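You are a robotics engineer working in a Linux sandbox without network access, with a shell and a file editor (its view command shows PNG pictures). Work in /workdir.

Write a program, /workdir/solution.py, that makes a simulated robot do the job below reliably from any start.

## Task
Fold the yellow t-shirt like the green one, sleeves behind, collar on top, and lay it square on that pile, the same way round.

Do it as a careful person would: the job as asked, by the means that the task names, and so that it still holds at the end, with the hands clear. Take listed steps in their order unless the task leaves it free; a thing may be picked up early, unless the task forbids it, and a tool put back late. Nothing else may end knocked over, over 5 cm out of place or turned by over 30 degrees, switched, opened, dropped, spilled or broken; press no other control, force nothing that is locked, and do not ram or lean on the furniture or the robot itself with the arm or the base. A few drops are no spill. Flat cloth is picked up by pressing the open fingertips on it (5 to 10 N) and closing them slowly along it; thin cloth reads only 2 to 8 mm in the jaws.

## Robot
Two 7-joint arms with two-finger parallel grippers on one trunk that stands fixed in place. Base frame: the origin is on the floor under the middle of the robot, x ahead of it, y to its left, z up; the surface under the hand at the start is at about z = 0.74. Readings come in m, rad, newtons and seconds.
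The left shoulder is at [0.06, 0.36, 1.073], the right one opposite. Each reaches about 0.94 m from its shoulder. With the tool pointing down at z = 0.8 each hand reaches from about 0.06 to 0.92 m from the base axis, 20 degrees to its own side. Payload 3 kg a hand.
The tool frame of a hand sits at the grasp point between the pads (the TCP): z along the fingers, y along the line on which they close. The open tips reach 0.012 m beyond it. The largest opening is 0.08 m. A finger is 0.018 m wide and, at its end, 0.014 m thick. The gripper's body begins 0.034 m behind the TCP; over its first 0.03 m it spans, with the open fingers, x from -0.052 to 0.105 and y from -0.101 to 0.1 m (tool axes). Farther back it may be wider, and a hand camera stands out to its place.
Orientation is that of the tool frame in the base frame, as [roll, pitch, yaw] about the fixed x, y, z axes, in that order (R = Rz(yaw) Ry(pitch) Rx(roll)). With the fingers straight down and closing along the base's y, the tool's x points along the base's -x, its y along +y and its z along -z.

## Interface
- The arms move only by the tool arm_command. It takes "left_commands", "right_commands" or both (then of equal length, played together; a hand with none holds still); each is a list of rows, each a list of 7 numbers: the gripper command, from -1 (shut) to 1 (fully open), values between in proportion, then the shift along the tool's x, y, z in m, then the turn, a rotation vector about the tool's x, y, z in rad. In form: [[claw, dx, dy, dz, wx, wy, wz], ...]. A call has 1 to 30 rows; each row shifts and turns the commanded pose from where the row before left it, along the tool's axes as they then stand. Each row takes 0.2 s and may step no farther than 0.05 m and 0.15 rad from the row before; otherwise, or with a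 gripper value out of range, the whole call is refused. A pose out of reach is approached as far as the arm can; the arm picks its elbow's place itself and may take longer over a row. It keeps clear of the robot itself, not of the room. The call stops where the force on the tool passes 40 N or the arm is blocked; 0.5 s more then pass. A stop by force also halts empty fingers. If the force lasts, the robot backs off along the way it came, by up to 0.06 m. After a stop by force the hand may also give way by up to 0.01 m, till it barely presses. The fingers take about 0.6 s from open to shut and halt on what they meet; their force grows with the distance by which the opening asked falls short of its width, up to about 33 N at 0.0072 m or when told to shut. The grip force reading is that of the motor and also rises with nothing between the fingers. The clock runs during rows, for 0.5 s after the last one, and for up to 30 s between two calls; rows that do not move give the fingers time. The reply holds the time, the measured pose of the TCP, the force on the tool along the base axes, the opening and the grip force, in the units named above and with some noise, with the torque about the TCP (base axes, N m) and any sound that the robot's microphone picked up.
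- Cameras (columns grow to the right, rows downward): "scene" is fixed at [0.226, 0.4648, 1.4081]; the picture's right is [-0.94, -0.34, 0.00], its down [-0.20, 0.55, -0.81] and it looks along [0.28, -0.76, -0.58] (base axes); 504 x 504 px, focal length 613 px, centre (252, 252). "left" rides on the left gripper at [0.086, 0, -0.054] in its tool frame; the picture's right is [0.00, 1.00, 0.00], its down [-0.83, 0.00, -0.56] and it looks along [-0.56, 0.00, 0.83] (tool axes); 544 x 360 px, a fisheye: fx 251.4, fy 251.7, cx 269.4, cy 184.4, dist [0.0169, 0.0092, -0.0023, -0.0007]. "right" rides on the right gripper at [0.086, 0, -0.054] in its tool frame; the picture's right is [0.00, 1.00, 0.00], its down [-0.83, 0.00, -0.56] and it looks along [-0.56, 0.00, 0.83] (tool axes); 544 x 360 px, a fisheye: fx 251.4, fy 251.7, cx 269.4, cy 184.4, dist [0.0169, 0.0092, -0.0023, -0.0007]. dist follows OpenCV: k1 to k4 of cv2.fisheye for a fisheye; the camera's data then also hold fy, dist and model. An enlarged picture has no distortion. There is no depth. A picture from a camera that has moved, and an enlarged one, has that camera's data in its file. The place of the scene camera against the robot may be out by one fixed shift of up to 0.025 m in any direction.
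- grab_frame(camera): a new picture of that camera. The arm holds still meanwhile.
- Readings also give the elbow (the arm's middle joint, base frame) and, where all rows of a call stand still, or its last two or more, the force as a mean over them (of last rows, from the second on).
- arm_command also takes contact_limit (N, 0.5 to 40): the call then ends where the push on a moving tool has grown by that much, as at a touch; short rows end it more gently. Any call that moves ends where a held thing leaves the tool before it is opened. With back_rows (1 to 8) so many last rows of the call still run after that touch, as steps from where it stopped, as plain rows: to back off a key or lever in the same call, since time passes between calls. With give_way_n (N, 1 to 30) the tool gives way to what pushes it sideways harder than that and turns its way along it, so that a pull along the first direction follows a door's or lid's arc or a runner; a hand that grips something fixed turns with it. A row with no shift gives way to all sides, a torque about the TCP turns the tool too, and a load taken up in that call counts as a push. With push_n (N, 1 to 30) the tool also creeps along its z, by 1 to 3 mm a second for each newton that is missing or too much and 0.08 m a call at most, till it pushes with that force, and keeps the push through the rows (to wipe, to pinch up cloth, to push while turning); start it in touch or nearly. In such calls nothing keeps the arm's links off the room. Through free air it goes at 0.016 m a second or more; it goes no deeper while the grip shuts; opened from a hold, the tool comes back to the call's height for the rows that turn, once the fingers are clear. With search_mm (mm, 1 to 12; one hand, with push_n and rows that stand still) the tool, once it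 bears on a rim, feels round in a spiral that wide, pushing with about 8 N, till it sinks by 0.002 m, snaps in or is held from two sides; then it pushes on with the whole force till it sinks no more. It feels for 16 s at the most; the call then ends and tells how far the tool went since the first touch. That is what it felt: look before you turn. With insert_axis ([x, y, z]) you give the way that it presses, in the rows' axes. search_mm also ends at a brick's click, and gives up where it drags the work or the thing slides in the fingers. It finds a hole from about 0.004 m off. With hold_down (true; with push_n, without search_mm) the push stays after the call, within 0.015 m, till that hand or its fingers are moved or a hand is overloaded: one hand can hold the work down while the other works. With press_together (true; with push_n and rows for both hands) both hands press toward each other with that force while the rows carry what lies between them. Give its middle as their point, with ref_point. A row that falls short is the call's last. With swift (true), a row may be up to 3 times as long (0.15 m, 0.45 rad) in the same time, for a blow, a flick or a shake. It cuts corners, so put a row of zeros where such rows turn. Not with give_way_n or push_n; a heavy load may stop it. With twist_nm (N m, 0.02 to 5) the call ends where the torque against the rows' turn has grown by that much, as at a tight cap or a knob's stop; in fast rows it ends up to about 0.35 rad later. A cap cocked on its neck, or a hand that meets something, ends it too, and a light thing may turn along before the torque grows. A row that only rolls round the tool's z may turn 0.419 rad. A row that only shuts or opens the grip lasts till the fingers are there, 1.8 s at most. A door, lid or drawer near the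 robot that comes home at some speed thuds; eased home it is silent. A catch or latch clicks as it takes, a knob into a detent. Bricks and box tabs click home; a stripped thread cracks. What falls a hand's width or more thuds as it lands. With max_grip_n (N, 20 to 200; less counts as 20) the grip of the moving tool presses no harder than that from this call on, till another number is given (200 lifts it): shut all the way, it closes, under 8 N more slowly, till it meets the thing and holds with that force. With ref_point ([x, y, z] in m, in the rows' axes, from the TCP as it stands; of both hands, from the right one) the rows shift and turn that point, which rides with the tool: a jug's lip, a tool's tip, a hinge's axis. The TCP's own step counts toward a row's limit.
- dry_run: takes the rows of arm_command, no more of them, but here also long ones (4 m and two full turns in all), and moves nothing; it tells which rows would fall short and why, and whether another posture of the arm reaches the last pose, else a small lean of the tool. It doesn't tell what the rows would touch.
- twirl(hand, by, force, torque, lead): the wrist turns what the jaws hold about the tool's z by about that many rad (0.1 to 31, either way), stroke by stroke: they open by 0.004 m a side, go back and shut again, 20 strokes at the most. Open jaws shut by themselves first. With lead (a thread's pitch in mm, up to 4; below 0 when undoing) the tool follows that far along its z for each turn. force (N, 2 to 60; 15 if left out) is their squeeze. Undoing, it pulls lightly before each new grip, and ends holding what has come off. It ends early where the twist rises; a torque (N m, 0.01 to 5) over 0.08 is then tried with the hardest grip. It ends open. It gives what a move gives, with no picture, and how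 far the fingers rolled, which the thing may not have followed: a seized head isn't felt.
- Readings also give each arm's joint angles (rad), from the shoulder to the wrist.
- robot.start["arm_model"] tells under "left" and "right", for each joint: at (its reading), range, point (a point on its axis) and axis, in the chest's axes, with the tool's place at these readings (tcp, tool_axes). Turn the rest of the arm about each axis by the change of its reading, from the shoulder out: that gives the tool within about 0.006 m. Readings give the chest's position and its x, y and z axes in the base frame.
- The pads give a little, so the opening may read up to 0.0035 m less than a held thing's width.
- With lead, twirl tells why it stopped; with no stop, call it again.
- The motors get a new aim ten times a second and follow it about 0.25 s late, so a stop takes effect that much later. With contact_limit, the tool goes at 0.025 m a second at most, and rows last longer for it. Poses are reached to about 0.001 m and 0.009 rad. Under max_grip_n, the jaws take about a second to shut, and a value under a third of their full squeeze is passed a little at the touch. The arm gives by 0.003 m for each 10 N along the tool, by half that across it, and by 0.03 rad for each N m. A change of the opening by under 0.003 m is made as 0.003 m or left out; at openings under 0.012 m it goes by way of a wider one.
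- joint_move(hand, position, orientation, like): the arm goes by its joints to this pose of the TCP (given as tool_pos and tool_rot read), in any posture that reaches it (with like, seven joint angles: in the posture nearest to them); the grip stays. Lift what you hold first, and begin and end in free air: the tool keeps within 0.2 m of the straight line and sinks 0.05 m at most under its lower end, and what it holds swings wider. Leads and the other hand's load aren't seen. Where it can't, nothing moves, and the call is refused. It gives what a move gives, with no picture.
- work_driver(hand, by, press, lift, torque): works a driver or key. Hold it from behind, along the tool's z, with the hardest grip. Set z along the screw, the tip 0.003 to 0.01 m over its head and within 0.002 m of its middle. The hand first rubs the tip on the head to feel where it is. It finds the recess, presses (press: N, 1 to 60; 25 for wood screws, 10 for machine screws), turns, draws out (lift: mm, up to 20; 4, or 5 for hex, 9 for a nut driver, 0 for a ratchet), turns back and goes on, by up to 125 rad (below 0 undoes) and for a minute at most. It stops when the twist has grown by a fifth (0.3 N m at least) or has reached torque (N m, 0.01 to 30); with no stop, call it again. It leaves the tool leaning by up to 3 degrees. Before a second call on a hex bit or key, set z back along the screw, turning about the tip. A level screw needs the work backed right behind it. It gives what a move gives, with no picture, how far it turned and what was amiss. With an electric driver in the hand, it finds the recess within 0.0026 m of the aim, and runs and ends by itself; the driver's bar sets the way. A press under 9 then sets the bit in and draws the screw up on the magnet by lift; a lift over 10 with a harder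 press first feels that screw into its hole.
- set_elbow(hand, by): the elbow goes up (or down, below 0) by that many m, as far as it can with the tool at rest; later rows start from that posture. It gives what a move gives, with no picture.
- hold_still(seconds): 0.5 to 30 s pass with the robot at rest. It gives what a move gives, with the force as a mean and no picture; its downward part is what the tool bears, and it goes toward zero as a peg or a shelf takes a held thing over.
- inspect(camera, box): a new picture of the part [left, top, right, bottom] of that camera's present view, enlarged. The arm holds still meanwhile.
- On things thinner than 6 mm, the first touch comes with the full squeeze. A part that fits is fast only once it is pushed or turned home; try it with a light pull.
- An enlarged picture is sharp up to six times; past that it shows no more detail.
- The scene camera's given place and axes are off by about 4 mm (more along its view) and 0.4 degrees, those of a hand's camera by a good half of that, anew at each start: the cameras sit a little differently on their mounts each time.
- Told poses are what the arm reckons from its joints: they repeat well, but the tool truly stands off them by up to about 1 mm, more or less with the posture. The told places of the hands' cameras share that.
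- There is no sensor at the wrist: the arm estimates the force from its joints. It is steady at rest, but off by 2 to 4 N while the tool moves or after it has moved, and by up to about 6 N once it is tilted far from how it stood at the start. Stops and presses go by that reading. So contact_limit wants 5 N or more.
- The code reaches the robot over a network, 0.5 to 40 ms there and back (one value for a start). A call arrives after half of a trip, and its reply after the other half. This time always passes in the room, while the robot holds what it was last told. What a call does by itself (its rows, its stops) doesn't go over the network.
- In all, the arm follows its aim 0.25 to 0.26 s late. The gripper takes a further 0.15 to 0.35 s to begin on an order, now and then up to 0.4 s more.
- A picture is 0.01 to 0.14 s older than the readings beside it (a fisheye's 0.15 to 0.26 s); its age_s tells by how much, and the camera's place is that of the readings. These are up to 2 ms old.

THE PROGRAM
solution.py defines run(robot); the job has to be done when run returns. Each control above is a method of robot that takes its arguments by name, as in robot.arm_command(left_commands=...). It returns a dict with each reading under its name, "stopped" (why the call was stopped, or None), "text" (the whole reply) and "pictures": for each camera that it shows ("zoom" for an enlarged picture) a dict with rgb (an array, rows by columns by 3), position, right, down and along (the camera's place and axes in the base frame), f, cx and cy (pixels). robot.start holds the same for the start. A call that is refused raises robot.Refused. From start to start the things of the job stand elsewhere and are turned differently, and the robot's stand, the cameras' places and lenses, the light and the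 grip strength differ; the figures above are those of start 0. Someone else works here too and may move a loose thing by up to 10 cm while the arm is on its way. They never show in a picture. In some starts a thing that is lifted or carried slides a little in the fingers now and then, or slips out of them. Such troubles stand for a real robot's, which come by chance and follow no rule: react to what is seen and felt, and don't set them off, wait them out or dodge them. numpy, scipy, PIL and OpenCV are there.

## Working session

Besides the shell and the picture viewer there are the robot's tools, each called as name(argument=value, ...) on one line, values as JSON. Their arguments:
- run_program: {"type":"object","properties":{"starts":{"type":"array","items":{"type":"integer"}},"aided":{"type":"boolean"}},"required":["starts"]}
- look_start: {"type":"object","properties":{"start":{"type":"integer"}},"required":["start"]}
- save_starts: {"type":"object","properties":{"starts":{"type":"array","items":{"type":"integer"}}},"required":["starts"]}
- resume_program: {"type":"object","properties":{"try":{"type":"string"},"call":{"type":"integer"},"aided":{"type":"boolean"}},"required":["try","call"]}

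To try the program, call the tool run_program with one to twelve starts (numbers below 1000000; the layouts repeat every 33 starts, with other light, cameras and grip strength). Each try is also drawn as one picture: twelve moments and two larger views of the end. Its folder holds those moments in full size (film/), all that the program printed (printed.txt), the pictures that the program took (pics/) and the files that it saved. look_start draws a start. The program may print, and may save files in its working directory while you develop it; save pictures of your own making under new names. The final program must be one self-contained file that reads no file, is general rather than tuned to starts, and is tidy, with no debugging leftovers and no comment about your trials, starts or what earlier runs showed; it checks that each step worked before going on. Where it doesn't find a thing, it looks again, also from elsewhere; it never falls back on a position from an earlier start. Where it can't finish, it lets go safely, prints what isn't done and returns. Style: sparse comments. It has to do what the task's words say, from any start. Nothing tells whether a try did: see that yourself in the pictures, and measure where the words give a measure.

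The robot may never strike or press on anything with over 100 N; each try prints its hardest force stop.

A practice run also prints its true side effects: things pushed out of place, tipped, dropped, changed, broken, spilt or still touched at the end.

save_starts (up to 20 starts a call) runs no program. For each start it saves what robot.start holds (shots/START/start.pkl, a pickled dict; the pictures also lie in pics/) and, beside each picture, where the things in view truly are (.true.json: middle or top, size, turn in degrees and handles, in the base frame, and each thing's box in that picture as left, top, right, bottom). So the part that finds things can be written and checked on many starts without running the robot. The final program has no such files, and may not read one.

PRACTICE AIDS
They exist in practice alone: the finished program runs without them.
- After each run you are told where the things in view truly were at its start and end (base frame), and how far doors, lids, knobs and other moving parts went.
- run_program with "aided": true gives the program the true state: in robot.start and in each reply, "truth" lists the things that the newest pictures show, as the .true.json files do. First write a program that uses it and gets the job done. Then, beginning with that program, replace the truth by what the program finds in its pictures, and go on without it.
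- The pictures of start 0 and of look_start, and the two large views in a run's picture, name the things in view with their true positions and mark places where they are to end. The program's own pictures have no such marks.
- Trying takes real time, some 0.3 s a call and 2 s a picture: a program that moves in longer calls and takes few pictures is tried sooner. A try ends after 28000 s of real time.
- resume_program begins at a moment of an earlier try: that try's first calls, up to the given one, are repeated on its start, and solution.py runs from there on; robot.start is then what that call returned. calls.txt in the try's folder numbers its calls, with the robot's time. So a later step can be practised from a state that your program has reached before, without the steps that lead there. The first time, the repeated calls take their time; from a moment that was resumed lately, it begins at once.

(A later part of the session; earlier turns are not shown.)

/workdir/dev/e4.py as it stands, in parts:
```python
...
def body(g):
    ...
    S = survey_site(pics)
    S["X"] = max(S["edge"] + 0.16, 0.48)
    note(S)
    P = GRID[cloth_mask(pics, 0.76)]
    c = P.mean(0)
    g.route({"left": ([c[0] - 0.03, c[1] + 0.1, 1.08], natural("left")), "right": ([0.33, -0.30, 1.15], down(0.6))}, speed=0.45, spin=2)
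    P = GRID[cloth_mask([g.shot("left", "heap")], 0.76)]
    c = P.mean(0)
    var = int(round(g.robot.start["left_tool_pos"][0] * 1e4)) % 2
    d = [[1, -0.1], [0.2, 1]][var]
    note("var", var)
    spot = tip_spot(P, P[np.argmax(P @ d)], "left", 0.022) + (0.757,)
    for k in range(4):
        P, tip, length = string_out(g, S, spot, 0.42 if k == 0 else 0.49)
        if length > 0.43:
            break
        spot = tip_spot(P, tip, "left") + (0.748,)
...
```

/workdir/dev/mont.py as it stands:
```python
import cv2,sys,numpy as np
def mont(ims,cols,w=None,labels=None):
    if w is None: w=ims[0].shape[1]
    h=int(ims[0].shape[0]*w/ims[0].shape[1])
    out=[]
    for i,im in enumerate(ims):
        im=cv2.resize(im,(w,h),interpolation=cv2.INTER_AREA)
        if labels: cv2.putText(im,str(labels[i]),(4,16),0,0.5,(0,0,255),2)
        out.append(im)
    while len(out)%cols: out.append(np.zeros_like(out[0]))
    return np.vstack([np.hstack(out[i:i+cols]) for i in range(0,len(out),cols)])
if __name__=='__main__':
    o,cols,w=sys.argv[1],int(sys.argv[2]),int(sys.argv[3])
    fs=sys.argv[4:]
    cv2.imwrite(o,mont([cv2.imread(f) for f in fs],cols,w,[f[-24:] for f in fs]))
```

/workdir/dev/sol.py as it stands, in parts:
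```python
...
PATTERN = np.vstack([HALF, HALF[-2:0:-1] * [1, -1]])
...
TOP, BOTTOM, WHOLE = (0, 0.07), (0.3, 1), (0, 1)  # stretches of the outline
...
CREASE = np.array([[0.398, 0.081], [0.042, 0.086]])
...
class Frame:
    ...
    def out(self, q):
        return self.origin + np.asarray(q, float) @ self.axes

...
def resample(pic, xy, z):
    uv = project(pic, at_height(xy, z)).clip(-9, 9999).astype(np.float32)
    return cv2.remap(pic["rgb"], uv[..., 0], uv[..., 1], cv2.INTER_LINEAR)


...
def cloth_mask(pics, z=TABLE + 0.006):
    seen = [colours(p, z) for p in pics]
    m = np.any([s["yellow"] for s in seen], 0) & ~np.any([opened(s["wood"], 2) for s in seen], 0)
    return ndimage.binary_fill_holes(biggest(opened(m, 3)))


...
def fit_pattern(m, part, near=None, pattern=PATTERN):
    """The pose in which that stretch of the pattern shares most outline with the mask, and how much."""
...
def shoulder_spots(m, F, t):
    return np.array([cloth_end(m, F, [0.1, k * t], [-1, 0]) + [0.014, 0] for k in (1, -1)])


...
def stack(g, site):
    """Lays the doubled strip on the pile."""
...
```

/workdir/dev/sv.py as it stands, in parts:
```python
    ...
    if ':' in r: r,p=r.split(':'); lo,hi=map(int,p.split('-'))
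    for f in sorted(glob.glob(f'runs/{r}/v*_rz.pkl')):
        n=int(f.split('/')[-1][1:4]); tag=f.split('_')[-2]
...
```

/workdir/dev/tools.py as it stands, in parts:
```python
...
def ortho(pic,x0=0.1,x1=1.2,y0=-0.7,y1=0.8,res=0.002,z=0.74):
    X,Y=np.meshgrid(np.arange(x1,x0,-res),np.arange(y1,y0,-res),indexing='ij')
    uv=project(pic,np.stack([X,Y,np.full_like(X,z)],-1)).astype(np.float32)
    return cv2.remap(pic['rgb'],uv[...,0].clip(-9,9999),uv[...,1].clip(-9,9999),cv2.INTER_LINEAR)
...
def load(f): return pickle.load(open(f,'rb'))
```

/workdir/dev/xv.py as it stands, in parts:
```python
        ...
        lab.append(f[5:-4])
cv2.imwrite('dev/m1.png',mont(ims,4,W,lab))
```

```bash
cd /workdir; for s in 64 65; do echo == $s; grep -n -A14 '^stroke' runs/031_start$s/log.txt | cut -c1-220; done; grep -h swivel runs/031_start6[45]/log.txt; ls runs/031_start64/ | grep -v pkl; ls runs | head -40 | tr '\n' ' '
```

```text
== 64
124:stroke [0.687, -0.502] [-0.818, 0.575] 0.113 -17.891
125-   swing [0.904, 0.962, -1.227, 1.941, 1.175, 0.915, -0.548]
126-  down t=388.3/3158 | l [0.525 0.306 1.17 ] F[1.2, 0.5, 1.4] w0.08 | r [ 0.687 -0.502  0.764] F[-0.5, -1.6, 3.5] w0.07 el -0.22 arm -0.515
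127-  slid t=394.7/3169 | l [0.525 0.306 1.17 ] F[1.0, 0.8, 1.6] w0.08 | r [ 0.584 -0.431  0.763] F[-2.1, -1.4, 3.2] w0.07 el -0.16 arm -0.425
128-   swing [0.002, -0.428, 0.117, 2.381, 0.049, 1.185, 1.59]
129-   pile [0.466, -0.38] 172.192 [0.217, 0.179] notch [-0.001, 0.01]
130-pile [0.471, -0.381] -7.808 wall -0.638 0.08399999886751175 [([0.467, -0.381], -9.0), ([0.478, -0.385], -12.0)]
131-goal [0.471, -0.351] strain 0.022
132:stroke [0.473, -0.494] [-0.014, 1.0] 0.03 -97.808
133-   swing [1.445, 0.642, -1.552, 2.594, 0.744, 0.686, 0.983]
134-  down t=409.0/3186 | l [0.525 0.306 1.17 ] F[1.4, 1.9, 1.3] w0.08 | r [ 0.474 -0.495  0.764] F[-1.4, -1.6, 3.0] w0.07 el -0.22 arm -0.494
135-  slid t=411.1/3189 | l [0.525 0.306 1.17 ] F[0.9, 1.2, 1.0] w0.08 | r [ 0.472 -0.458  0.764] F[-1.2, -2.5, 5.0] w0.07 el -0.2 arm -0.453
136-   swing [0.007, -0.442, 0.119, 2.391, 0.056, 1.19, 1.595]
137-   pile [0.464, -0.351] 175.448 [0.218, 0.178] notch [-0.001, 0.009]
138-pile [0.469, -0.351] -4.552 wall -0.638 0.0860000029206276 [([0.463, -0.352], -5.0), ([0.476, -0.364], -9.0)]
139-goal [0.469, -0.351] strain 0.0
140-strip t=420.4/3209 | l [0.529 0.308 1.17 ] F[0.5, 1.3, 0.5] w0.08 | r [ 0.529 -0.032  1.169] F[-1.3, -1.2, 3.4] w0.08 el -0.31 arm -0.47
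141-   neck 0.04 0.003
142-strip 0.709 [0.53, -0.083] 89.924 widths [0.171, 0.161, 0.165, 0.167, 0.169] bare/stray cm2 0.0 0.0
143-  spots [[0.238, -0.058], [0.238, 0.056]]
144-  near t=425.9/3247 | l [0.588 0.155 0.758] F[1.1, 1.8, 6.8] w0.064 | r [0.475 0.156 0.758] F[-1.0, -2.2, 8.5] w0.064 el -0.11 arm -0.245
145-  shut t=429.3/3294 | l [0.588 0.154 0.758] F[0.7, 1.0, 6.1] w0.007 | r [0.475 0.156 0.759] F[-1.4, -1.1, 8.0] w0.0068 el -0.11 arm -0.206
146-  hung t=433.1/3363 | l [0.59  0.005 1.017] F[1.5, 0.3, -0.4] w0.007 | r [0.471 0.006 1.018] F[-0.1, -2.1, 2.5] w0.0068 el -0.3 arm -0.406
== 65
60:stroke [0.609, -0.568] [-0.134, 0.991] 0.106 -65.106
61-   swing [1.061, 0.78, -1.251, 2.201, 0.885, 0.744, 0.4]
62-  down t=185.2/1719 | l [0.532 0.3   1.17 ] F[0.8, -0.7, 0.1] w0.08 | r [ 0.609 -0.568  0.764] F[0.2, 1.0, -1.0] w0.0695 el -0.25 arm -0.549
63-  slid t=190.4/1729 | l [0.532 0.3   1.17 ] F[0.7, -0.8, 0.1] w0.08 | r [ 0.593 -0.457  0.764] F[-0.8, 0.6, -1.0] w0.0696 el -0.19 arm -0.458
64-   swing [0.012, -0.108, 0.105, 2.065, 0.016, 1.185, 1.614]
65-   pile [0.558, -0.355] 29.722 [0.217, 0.179] notch [0.008, -0.001]
66-pile [0.562, -0.352] 29.722 wall -0.638 0.08399999886751175 [([0.559, -0.355], 28.0), ([0.57, -0.363], 27.0)]
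67-goal [0.547, -0.337] strain 0.01
68-strip t=198.5/1749 | l [0.531 0.295 1.17 ] F[0.4, -0.6, 1.0] w0.08 | r [ 0.53  -0.044  1.169] F[-0.7, 0.5, -1.9] w0.0794 el -0.31 arm -0.471
69-   neck 0.039 -0.007
70-strip 0.494 [0.537, -0.099] 91.402 widths [0.167, 0.161, 0.161, 0.153, 0.15] bare/stray cm2 1.12 0.0
71-  spots [[0.238, -0.056], [0.238, 0.058]]
72-  near t=203.3/1768 | l [0.588 0.14  0.757] F[0.8, 0.6, 2.3] w0.064 | r [0.474 0.138 0.758] F[-0.9, 0.7, 4.4] w0.0636 el -0.13 arm -0.266
73-  shut* t=216.4/1908 | l [0.587 0.14  0.756] F[-0.5, -0.2, 6.4] w0.0046 | r [0.475 0.138 0.758] F[-0.7, -0.3, 6.2] w0.0066 el -0.13 arm -0.222
74-strip t=222.4/1947 | l [0.533 0.294 1.169] F[0.9, -1.3, 1.3] w0.08 | r [ 0.533 -0.046  1.169] F[-0.7, 1.1, -1.1] w0.08 el -0.31 arm -0.422
calls.txt
film
film.png
log.txt
pics
printed.txt
solution.py
003_start4 004_start25 004_start4 004_start6 004_start9 005_start11 005_start16 005_start25 005_start28 005_start4 005_start5 005_start6 005_start9 006_start10 006_start11 006_start13 006_start16 006_start2 006_start25 006_start28 006_start3 006_start4 006_start5 006_start6 006_start9 007_start2 008_start25 009_start25 010_start25 011_start2 012_start25 013_start25 014_start25 014_start8 015_start25 015_start8 016_start12 016_start21 017_start25 018_start0 
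```

```bash
cd /workdir; cat dev/tools.py; cat > dev/tv.py <<'EOF'
"""trail before each spread and the spread that followed"""
from dev.tools import *
import sys
ims=[];lab=[]
w=int(sys.argv[2])
for r in sys.argv[3:]:
    fs=sorted(glob.glob(f'runs/{r}/v*_rz.pkl'))
    for a,b in zip(fs,fs[1:]):
        if '_trail_' in a and '_flat_' in b:
            p=load(a); h=np.array(p['state']['left_tool_pos'])
            im=ortho(p,h[0]-0.16,h[0]+0.16,h[1]-0.55,h[1]+0.05,0.6/w,z=0.75)
            q=load(b); im2=ortho(q,h[0]-0.08,h[0]+0.32,h[1]-0.55,h[1]+0.05,0.6/w,z=0.745)
            both=np.vstack([im[:,:w],im2[:,:w]])[:,:,::-1].copy()
            cv2.putText(both,r.split('start')[1]+' '+a.split('/')[-1][1:4],(3,14),0,0.5,(0,0,255),2)
            ims.append(both)
cols=int(sys.argv[1])
while len(ims)%cols: ims.append(np.zeros_like(ims[0]))
H=min(i.shape[0] for i in ims);W=min(i.shape[1] for i in ims)
cv2.imwrite('dev/m1.png',np.vstack([np.hstack([i[:H,:W] for i in ims[k:k+cols]]) for k in range(0,len(ims),cols)]))
EOF
python3 -m dev.tv 7 280 031_start46 031_start48 031_start55 031_start47 031_start59 031_start61 031_start64 031_start65
```

```text
import sys; sys.path.insert(0,'/workdir/dev')
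from base import *
from mont import mont
import glob
def ortho(pic,x0=0.1,x1=1.2,y0=-0.7,y1=0.8,res=0.002,z=0.74):
    X,Y=np.meshgrid(np.arange(x1,x0,-res),np.arange(y1,y0,-res),indexing='ij')
    uv=project(pic,np.stack([X,Y,np.full_like(X,z)],-1)).astype(np.float32)
    return cv2.remap(pic['rgb'],uv[...,0].clip(-9,9999),uv[...,1].clip(-9,9999),cv2.INTER_LINEAR)
def grid(im,x1=1.2,y1=0.8,res=0.002):
    im=im.copy()
    for x in np.arange(0,1.3,0.1):
        r=int(round((x1-x)/res)); cv2.line(im,(0,r),(im.shape[1],r),(255,255,255) if abs(x-0.5)>0.01 else (255,0,0),1)
    for y in np.arange(-0.8,0.9,0.1):
        c=int(round((y1-y)/res)); cv2.line(im,(c,0),(c,im.shape[0]),(255,255,255) if abs(y)>0.01 else (255,0,0),1)
    return im
def save(f,im): cv2.imwrite(f,im[...,::-1])
def load(f): return pickle.load(open(f,'rb'))
```

View /workdir/dev/m1.png

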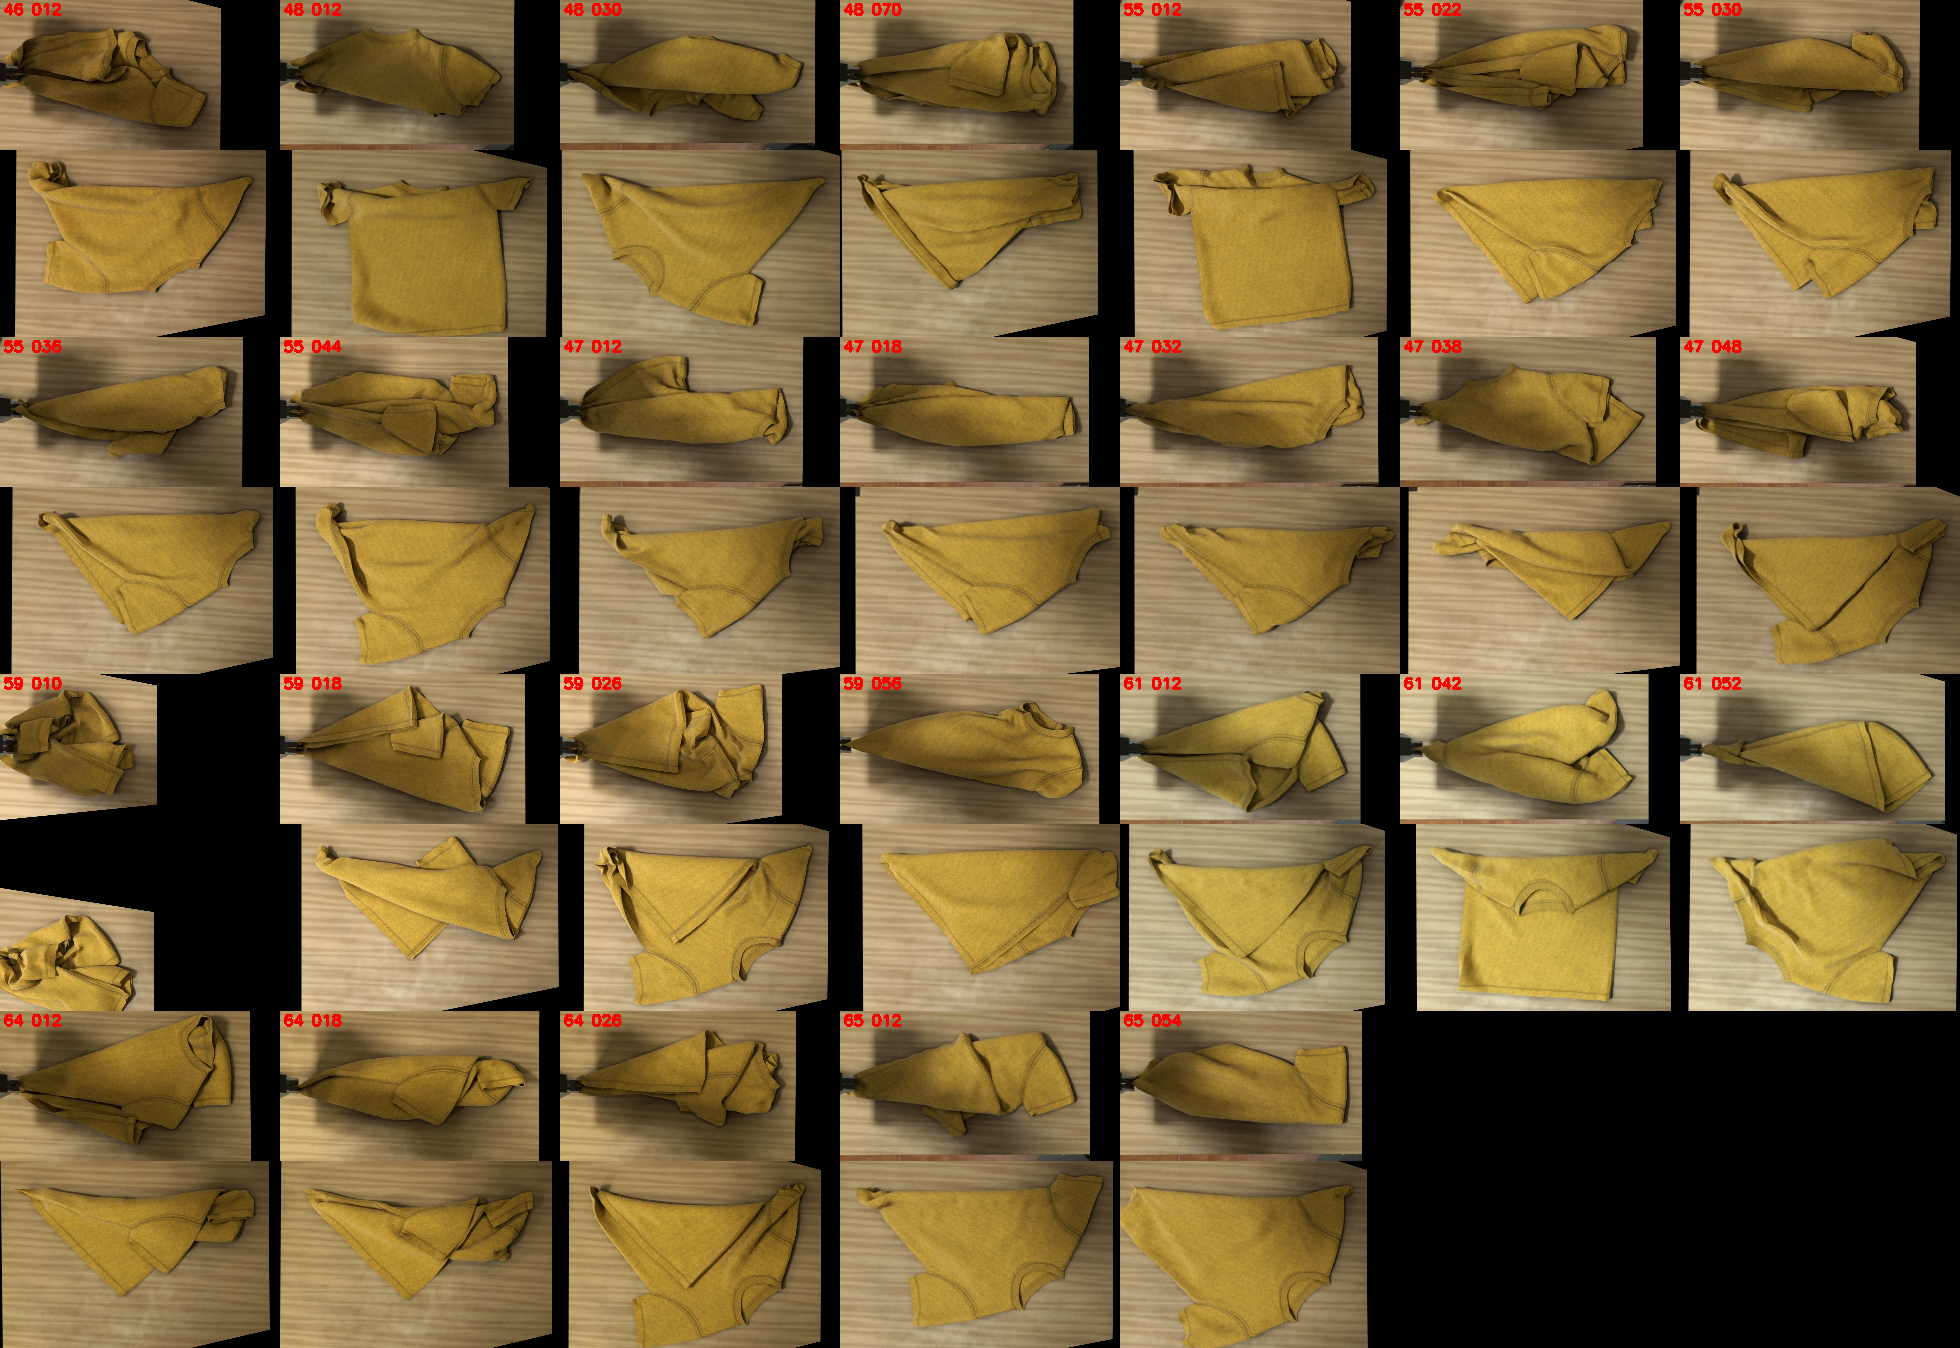

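```bash
cd /workdir; for s in 48 55 47 61; do grep -B1 -E 'shut.* w0\.0(00[0-9])? ' runs/031_start$s/log.txt | cut -c1-110; done; echo; cat runs/031_start*/log.txt | python3 -c "
import sys,re,numpy as np
L=[l for l in sys.stdin if 'near t' in l or 'shut' in l]
for a,b in zip(L[::2],L[1::2]):
    A=re.findall(r'\[([^\]]*)\] F\[([^\]]*)\] w([0-9.]+)',a);B=re.findall(r'\[([^\]]*)\] F\[([^\]]*)\] w([0-9.]+)',b)
    for h,(x,y) in enumerate(zip(A,B)):
        p=np.array(x[0].split(),float);q=np.array(y[0].split(),float)
        if p[2]<0.8 and float(x[2])>0.03 and p[2]>0.761: print('lr'[h],p,x[1].split()[-1],'->',q[2],y[1].split()[-1],y[2])
"
```

```text
  near t=100.2/966 | l [ 0.344 -0.016  0.764] F[1.0, 1.0, 1.8] w0.0418 | r [ 0.33 -0.3   1.15] F[-1.0, -1.0, 0
  shut* t=107.5/1023 | l [ 0.344 -0.016  0.757] F[0.4, -0.3, 5.9] w0.0 | r [ 0.33 -0.3   1.15] F[-0.9, -1.0, -
--
  near t=117.5/1065 | l [0.711 0.18  0.765] F[1.7, -0.5, 2.1] w0.0418 | r [ 0.331 -0.3    1.15 ] F[-0.4, -1.5,
  shut* t=119.4/1080 | l [0.711 0.18  0.761] F[0.2, 1.7, 3.1] w0.0 | r [ 0.331 -0.3    1.15 ] F[-0.5, -1.4, 0.
  near t=71.3/686 | l [0.457 0.199 0.764] F[0.5, 0.5, 1.5] w0.042 | r [ 0.33 -0.3   1.15] F[-1.2, -1.0, -0.3] 
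  shut* t=78.2/746 | l [0.457 0.199 0.755] F[1.0, 1.0, 5.7] w0.0 | r [ 0.33 -0.3   1.15] F[-1.2, -0.9, -0.4] w
  near t=155.6/1319 | l [0.838 0.011 0.767] F[-1.5, -1.1, 1.2] w0.042 | r [ 0.33 -0.3   1.15] F[-0.4, -0.5, 0.
  shut* t=163.7/1403 | l [0.845 0.009 0.76 ] F[-3.6, -0.6, 4.6] w0.0 | r [ 0.33 -0.3   1.15] F[-0.4, -0.5, 0.7
  near t=130.9/1234 | l [0.844 0.018 0.767] F[1.7, 0.9, -0.6] w0.0422 | r [ 0.33 -0.3   1.15] F[-1.9, -0.1, -1
  shut* t=138.2/1283 | l [0.856 0.015 0.758] F[-0.1, -0.3, 7.5] w0.0 | r [ 0.33 -0.3   1.15] F[-1.7, -0.4, -0.
--
  near t=203.7/1791 | l [0.845 0.015 0.769] F[2.2, 0.0, 0.6] w0.0422 | r [ 0.33 -0.3   1.15] F[0.5, -1.1, -0.5
  shut* t=205.7/1803 | l [0.848 0.014 0.765] F[2.1, -1.2, 1.3] w0.0 | r [ 0.33 -0.3   1.15] F[0.6, -1.0, -0.6]
--
  near t=256.7/2167 | l [0.499 0.014 0.765] F[0.4, -1.1, 1.7] w0.0414 | r [ 0.33 -0.3   1.15] F[-1.3, 0.3, -0.
  shut* t=263.8/2216 | l [0.5   0.014 0.755] F[0.5, -1.5, 4.5] w0.0004 | r [ 0.33 -0.3   1.15] F[-1.4, 0.4, -0

l [ 0.562 -0.125  0.765] 0.2 -> 0.758 4.9 0.0034
l [ 0.637 -0.02   0.765] 1.0 -> 0.758 4.8 0.0032
l [0.816 0.331 0.762] 3.1 -> 0.758 5.9 0.0065
l [ 0.723 -0.044  0.763] 2.5 -> 0.755 5.8 0.0018
l [0.838 0.011 0.767] 1.2 -> 0.76 4.6 0.0
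l [0.815 0.328 0.763] 2.6 -> 0.757 4.7 0.0053
l [ 0.783 -0.101  0.767] 3.5 -> 0.763 5.2 0.003
l [ 0.803 -0.069  0.767] 2.1 -> 0.76 5.9 0.0025
l [ 0.663 -0.07   0.766] 0.7 -> 0.76 5.5 0.0075
l [ 0.344 -0.016  0.764] 1.8 -> 0.757 5.9 0.0
l [0.711 0.18  0.765] 2.1 -> 0.761 3.1 0.0
l [0.455 0.351 0.765] 2.2 -> 0.756 6.8 0.0055
l [ 0.446 -0.036  0.765] -0.3 -> 0.756 6.4 0.0037
l [ 0.74  -0.046  0.766] 1.5 -> 0.758 5.6 0.003
l [ 0.55  -0.191  0.765] -0.6 -> 0.756 6.2 0.0078
l [0.457 0.199 0.764] 1.5 -> 0.755 5.7 0.0
l [ 0.466 -0.079  0.764] 3.2 -> 0.757 5.7 0.0025
l [ 0.728 -0.138  0.766] 2.4 -> 0.754 7.0 0.0045
l [0.703 0.295 0.762] 2.0 -> 0.757 6.2 0.0048
l [ 0.677 -0.121  0.766] 1.9 -> 0.759 5.6 0.0048
l [ 0.508 -0.25   0.766] 3.2 -> 0.763 6.5 0.0047
l [0.474 0.291 0.766] 4.3 -> 0.765 6.0 0.0086
l [ 0.581 -0.162  0.764] -0.7 -> 0.756 5.3 0.0035
l [0.818 0.    0.766] -1.8 -> 0.757 6.1 0.0031
l [0.703 0.216 0.766] 0.5 -> 0.755 7.3 0.0036
l [ 0.661 -0.078  0.767] 1.8 -> 0.762 5.2 0.0034
l [0.844 0.018 0.767] -0.6 -> 0.758 7.5 0.0
l [0.845 0.015 0.769] 0.6 -> 0.765 1.3 0.0
l [0.51  0.258 0.765] 0.0 -> 0.754 6.3 0.0057
l [0.499 0.014 0.765] 1.7 -> 0.755 4.5 0.0004
l [ 0.787 -0.083  0.77 ] 0.4 -> 0.759 7.2 0.0027
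l [ 0.555 -0.2    0.766] 1.4 -> 0.76 6.4 0.0042
l [0.725 0.277 0.763] 1.6 -> 0.755 6.0 0.0028
l [ 0.613 -0.128  0.766] 0.8 -> 0.758 5.1 0.006
l [ 0.652 -0.259  0.77 ] 1.9 -> 0.762 6.5 0.0053
l [0.474 0.317 0.765] 0.0 -> 0.756 5.0 0.0023
```

```bash
cd /workdir; cat > dev/ov.py <<'EOF'
"""overlay of the top fit on flat views: ov.py cols run:n[:hint]..."""
import sys,glob,pickle,numpy as np,cv2
sys.path.insert(0,'/workdir/dev')
import sol
from sol import *
sol.note=lambda *a:None
ims=[]
for a in sys.argv[2:]:
    r,n,*hint=a.split(':');n=int(n)
    pics=[pickle.load(open(glob.glob(f'runs/{r}/v{k:03d}_*.pkl')[0],'rb')) for k in (n-1,n)]
    m=cloth_mask(pics)
    top,fit=fit_pattern(m,TOP,np.radians(float(hint[0])) if hint else None)
    S,T=np.meshgrid(np.arange(-0.04,0.24,0.0011),np.arange(-0.26,0.26,0.0011),indexing='ij')
    im=resample(pics[1],top.out(np.stack([S,T],-1)),0.745)[...,::-1].copy()
    px=lambda q:tuple(np.round([(q[1]+0.26)/0.0011,(q[0]+0.04)/0.0011]).astype(int))
    for p,q in zip(PATTERN,np.roll(PATTERN,1,0)): cv2.line(im,px(p),px(q),(255,0,0),1)
    for q in shoulder_spots(m,top,0.135) if shoulder_spots.__code__.co_argcount==3 else shoulder_spots(m,top): cv2.circle(im,px(q),5,(0,0,255),-1)
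    for k in (1,-1): cv2.circle(im,px(CREASE[1]*[1,k]),4,(0,255,0),-1)
    cv2.putText(im,f"{r.split('start')[1]} {n} fit {fit:.2f}",(3,14),0,0.55,(0,0,255),2)
    ims.append(im)
cols=int(sys.argv[1])
while len(ims)%cols: ims.append(np.zeros_like(ims[0]))
cv2.imwrite('dev/m1.png',np.vstack([np.hstack(ims[k:k+cols]) for k in range(0,len(ims),cols)]))
EOF
R=031_start; python3 -m dev.ov 4 ${R}61:16 ${R}61:20:170 ${R}65:16 ${R}65:20:178 ${R}65:58 ${R}65:62:170 ${R}55:48 ${R}55:52:190 ${R}61:28:13 ${R}61:32:180 ${R}59:46:50 ${R}59:50:180 ${R}64:42:28 ${R}64:46:180 ${R}59:30 ${R}59:34:180 ${R}47:52 ${R}47:56:180 ${R}61:56 ${R}61:60:170 ${R}59:38:40 ${R}61:36:13 ${R}64:50:35 ${R}64:38:28
```

```text
(no output)
```

View /workdir/dev/m1.png

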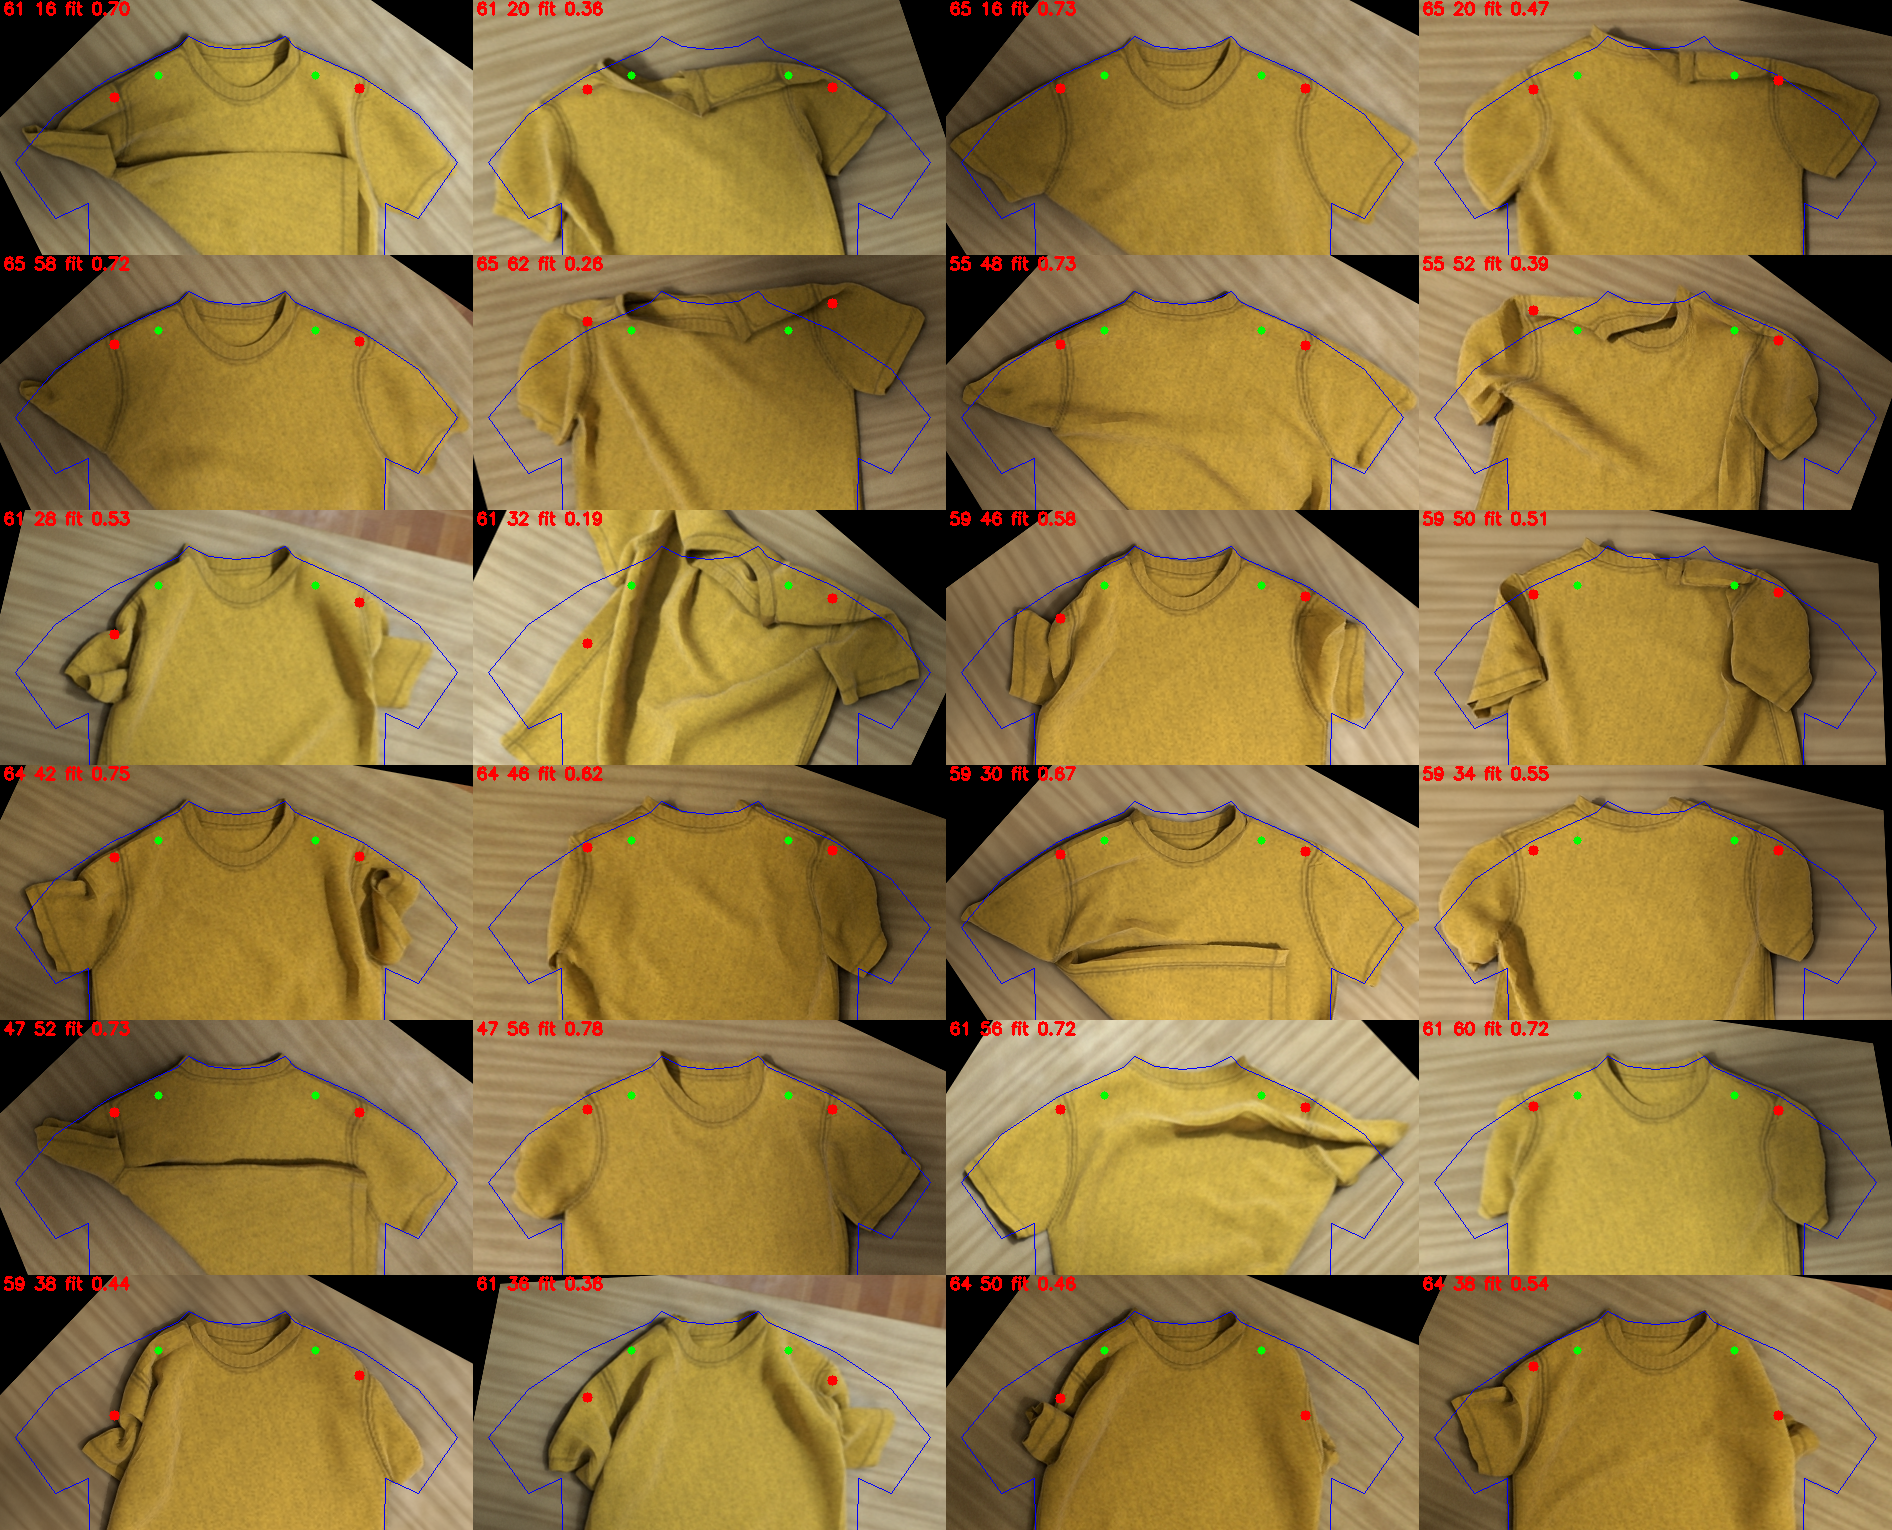

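```bash
cd /workdir; cat dev/ed.py; cat dev/lays.py; cat dev/fake.py | head -80
```

```text
class Ed:
    def __init__(s,f='/workdir/dev/sol.py'): s.f=f; s.s=open(f).read()
    def rep(s,a,b,cnt=1):
        assert s.s.count(a)>=1,a
        s.s=s.s.replace(a,b,cnt)
    def between(s,a,b,new):
        i=s.s.index(a); j=s.s.index(b,i); s.s=s.s[:i]+new+s.s[j:]
    def save(s): open(s.f,'w').write(s.s)
import sys; sys.path.insert(0,'/workdir/dev')
import json,glob,re,numpy as np
def layouts():
    known={}
    for f in sorted(glob.glob('/workdir/runs/0[12]*/log.txt')):
        s=int(f.split('start')[1].split('/')[0])%33
        t=open(f).read()
        m=re.search(r'^site ([-\d.]+) ([-\d.]+) ([-\d.]+)',t,re.M)
        if m: known[s]=tuple(map(float,m.groups()))
    out={}
    for s in range(33):
        P=None
        for f in glob.glob(f'/workdir/shots/{s}/pics/*.true.json'):
            d=json.load(open(f)); d=d if isinstance(d,list) else d.get('things',d)
            for t in d:
                if 'green' in t['name'] and 'shirt' in t['name']: P=t
        out[s]=(known.get(s),P and (P.get('middle') or P.get('centre'))[:2],P and (P.get('yaw',P.get('turn'))+90))
    return out
if __name__=='__main__':
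    for s,v in layouts().items(): print(s,v)
"""Kinematic stand-in: replays the pictures of a run in order. fake.py start run"""
import sys,pickle,numpy as np,runpy,os,glob,time
from scipy.spatial.transform import Rotation as Rot
M=runpy.run_path('/workdir/solution.py')
class Fake:
    class Refused(Exception): pass
    def __init__(s,start,pics):
        s.start=pickle.load(open(f'/workdir/shots/{start}/start.pkl','rb'))
        s.start['clock']=0.; s.st=dict(s.start); s.pics=pics; s.k=0; s.arm=M['Arm'](s.start['arm_model']['right'])
    def _set(s,st,q):
        st['right_joint angles']=np.round(q,3).tolist(); st['right_elbow']=s.arm.chain(q)[0][3].tolist()
    def arm_command(s,swift=False,**kw):
        st=dict(s.st,stopped=None)
        for h in ('left','right'):
            rows=kw.get(h+'_commands')
            if not rows: continue
            assert 1<=len(rows)<=30
            p=np.array(st[h+'_tool_pos']);R=Rot.from_euler('xyz',st[h+'_tool_rot']).as_matrix(); q=np.array(st['right_joint angles'])
            for r in rows:
                k=3 if swift else 1
                assert abs(r[0])<=1 and np.linalg.norm(r[1:4])<=0.05*k and np.linalg.norm(r[4:])<=0.15*k,r
                p=p+R@r[1:4];R=R@Rot.from_rotvec(r[4:]).as_matrix()
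                if h=='right': q=s.arm.step(q,p,R)
            if h=='right': s._set(st,q)
            st[h+'_tool_pos']=p.tolist();st[h+'_tool_rot']=Rot.from_matrix(R).as_euler('xyz').tolist();st[h+'_width']=max(0.004,(r[0]+1)*0.04)
        st['clock']+=0.5+0.2*max(len(kw.get(h+'_commands',[])) for h in ('left','right'))
        s.st=st; return st
    def joint_move(s,hand,position,orientation,like):
        st=dict(s.st,stopped=None); st[hand+'_tool_pos']=position; st[hand+'_tool_rot']=orientation; hand=='right' and s._set(st,np.array(like)); st['clock']+=2; s.st=st; return st
    def dry_run(s,**kw): return {'text':'ok'}
    def _pic(s,name,suffix):
        c=[f for f in s.pics[s.k:] if f.endswith(suffix+'.pkl')]
        if not c: c=[f for f in s.pics if f.endswith(suffix+'.pkl')][-1:]
        else: s.k=s.pics.index(c[0])+1
        return dict(s.st,pictures={name:pickle.load(open(c[0],'rb'))})
    def grab_frame(s,camera):
        if sys._getframe(1).f_code.co_name!='ask': return {}
        return s._pic(camera,'_'+camera[0])
    def inspect(s,camera,box): return s._pic('zoom','_'+camera[0]+'z')
    def hold_still(s,seconds): return s.st
if __name__=='__main__':
    os.makedirs('/tmp/f',exist_ok=True); os.chdir('/tmp/f'); os.system('rm -f /tmp/f/*')
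    M['run'](Fake(int(sys.argv[1]),sorted(glob.glob(f'/workdir/runs/{sys.argv[2]}_start{sys.argv[1]}/v*.pkl'))))
    os.system(r"sed -e 's/ F\[[^]]*\]//g' -e 's/  */ /g' log.txt | grep -v -e '^ pile' -e possible | cut -c1-150")
```

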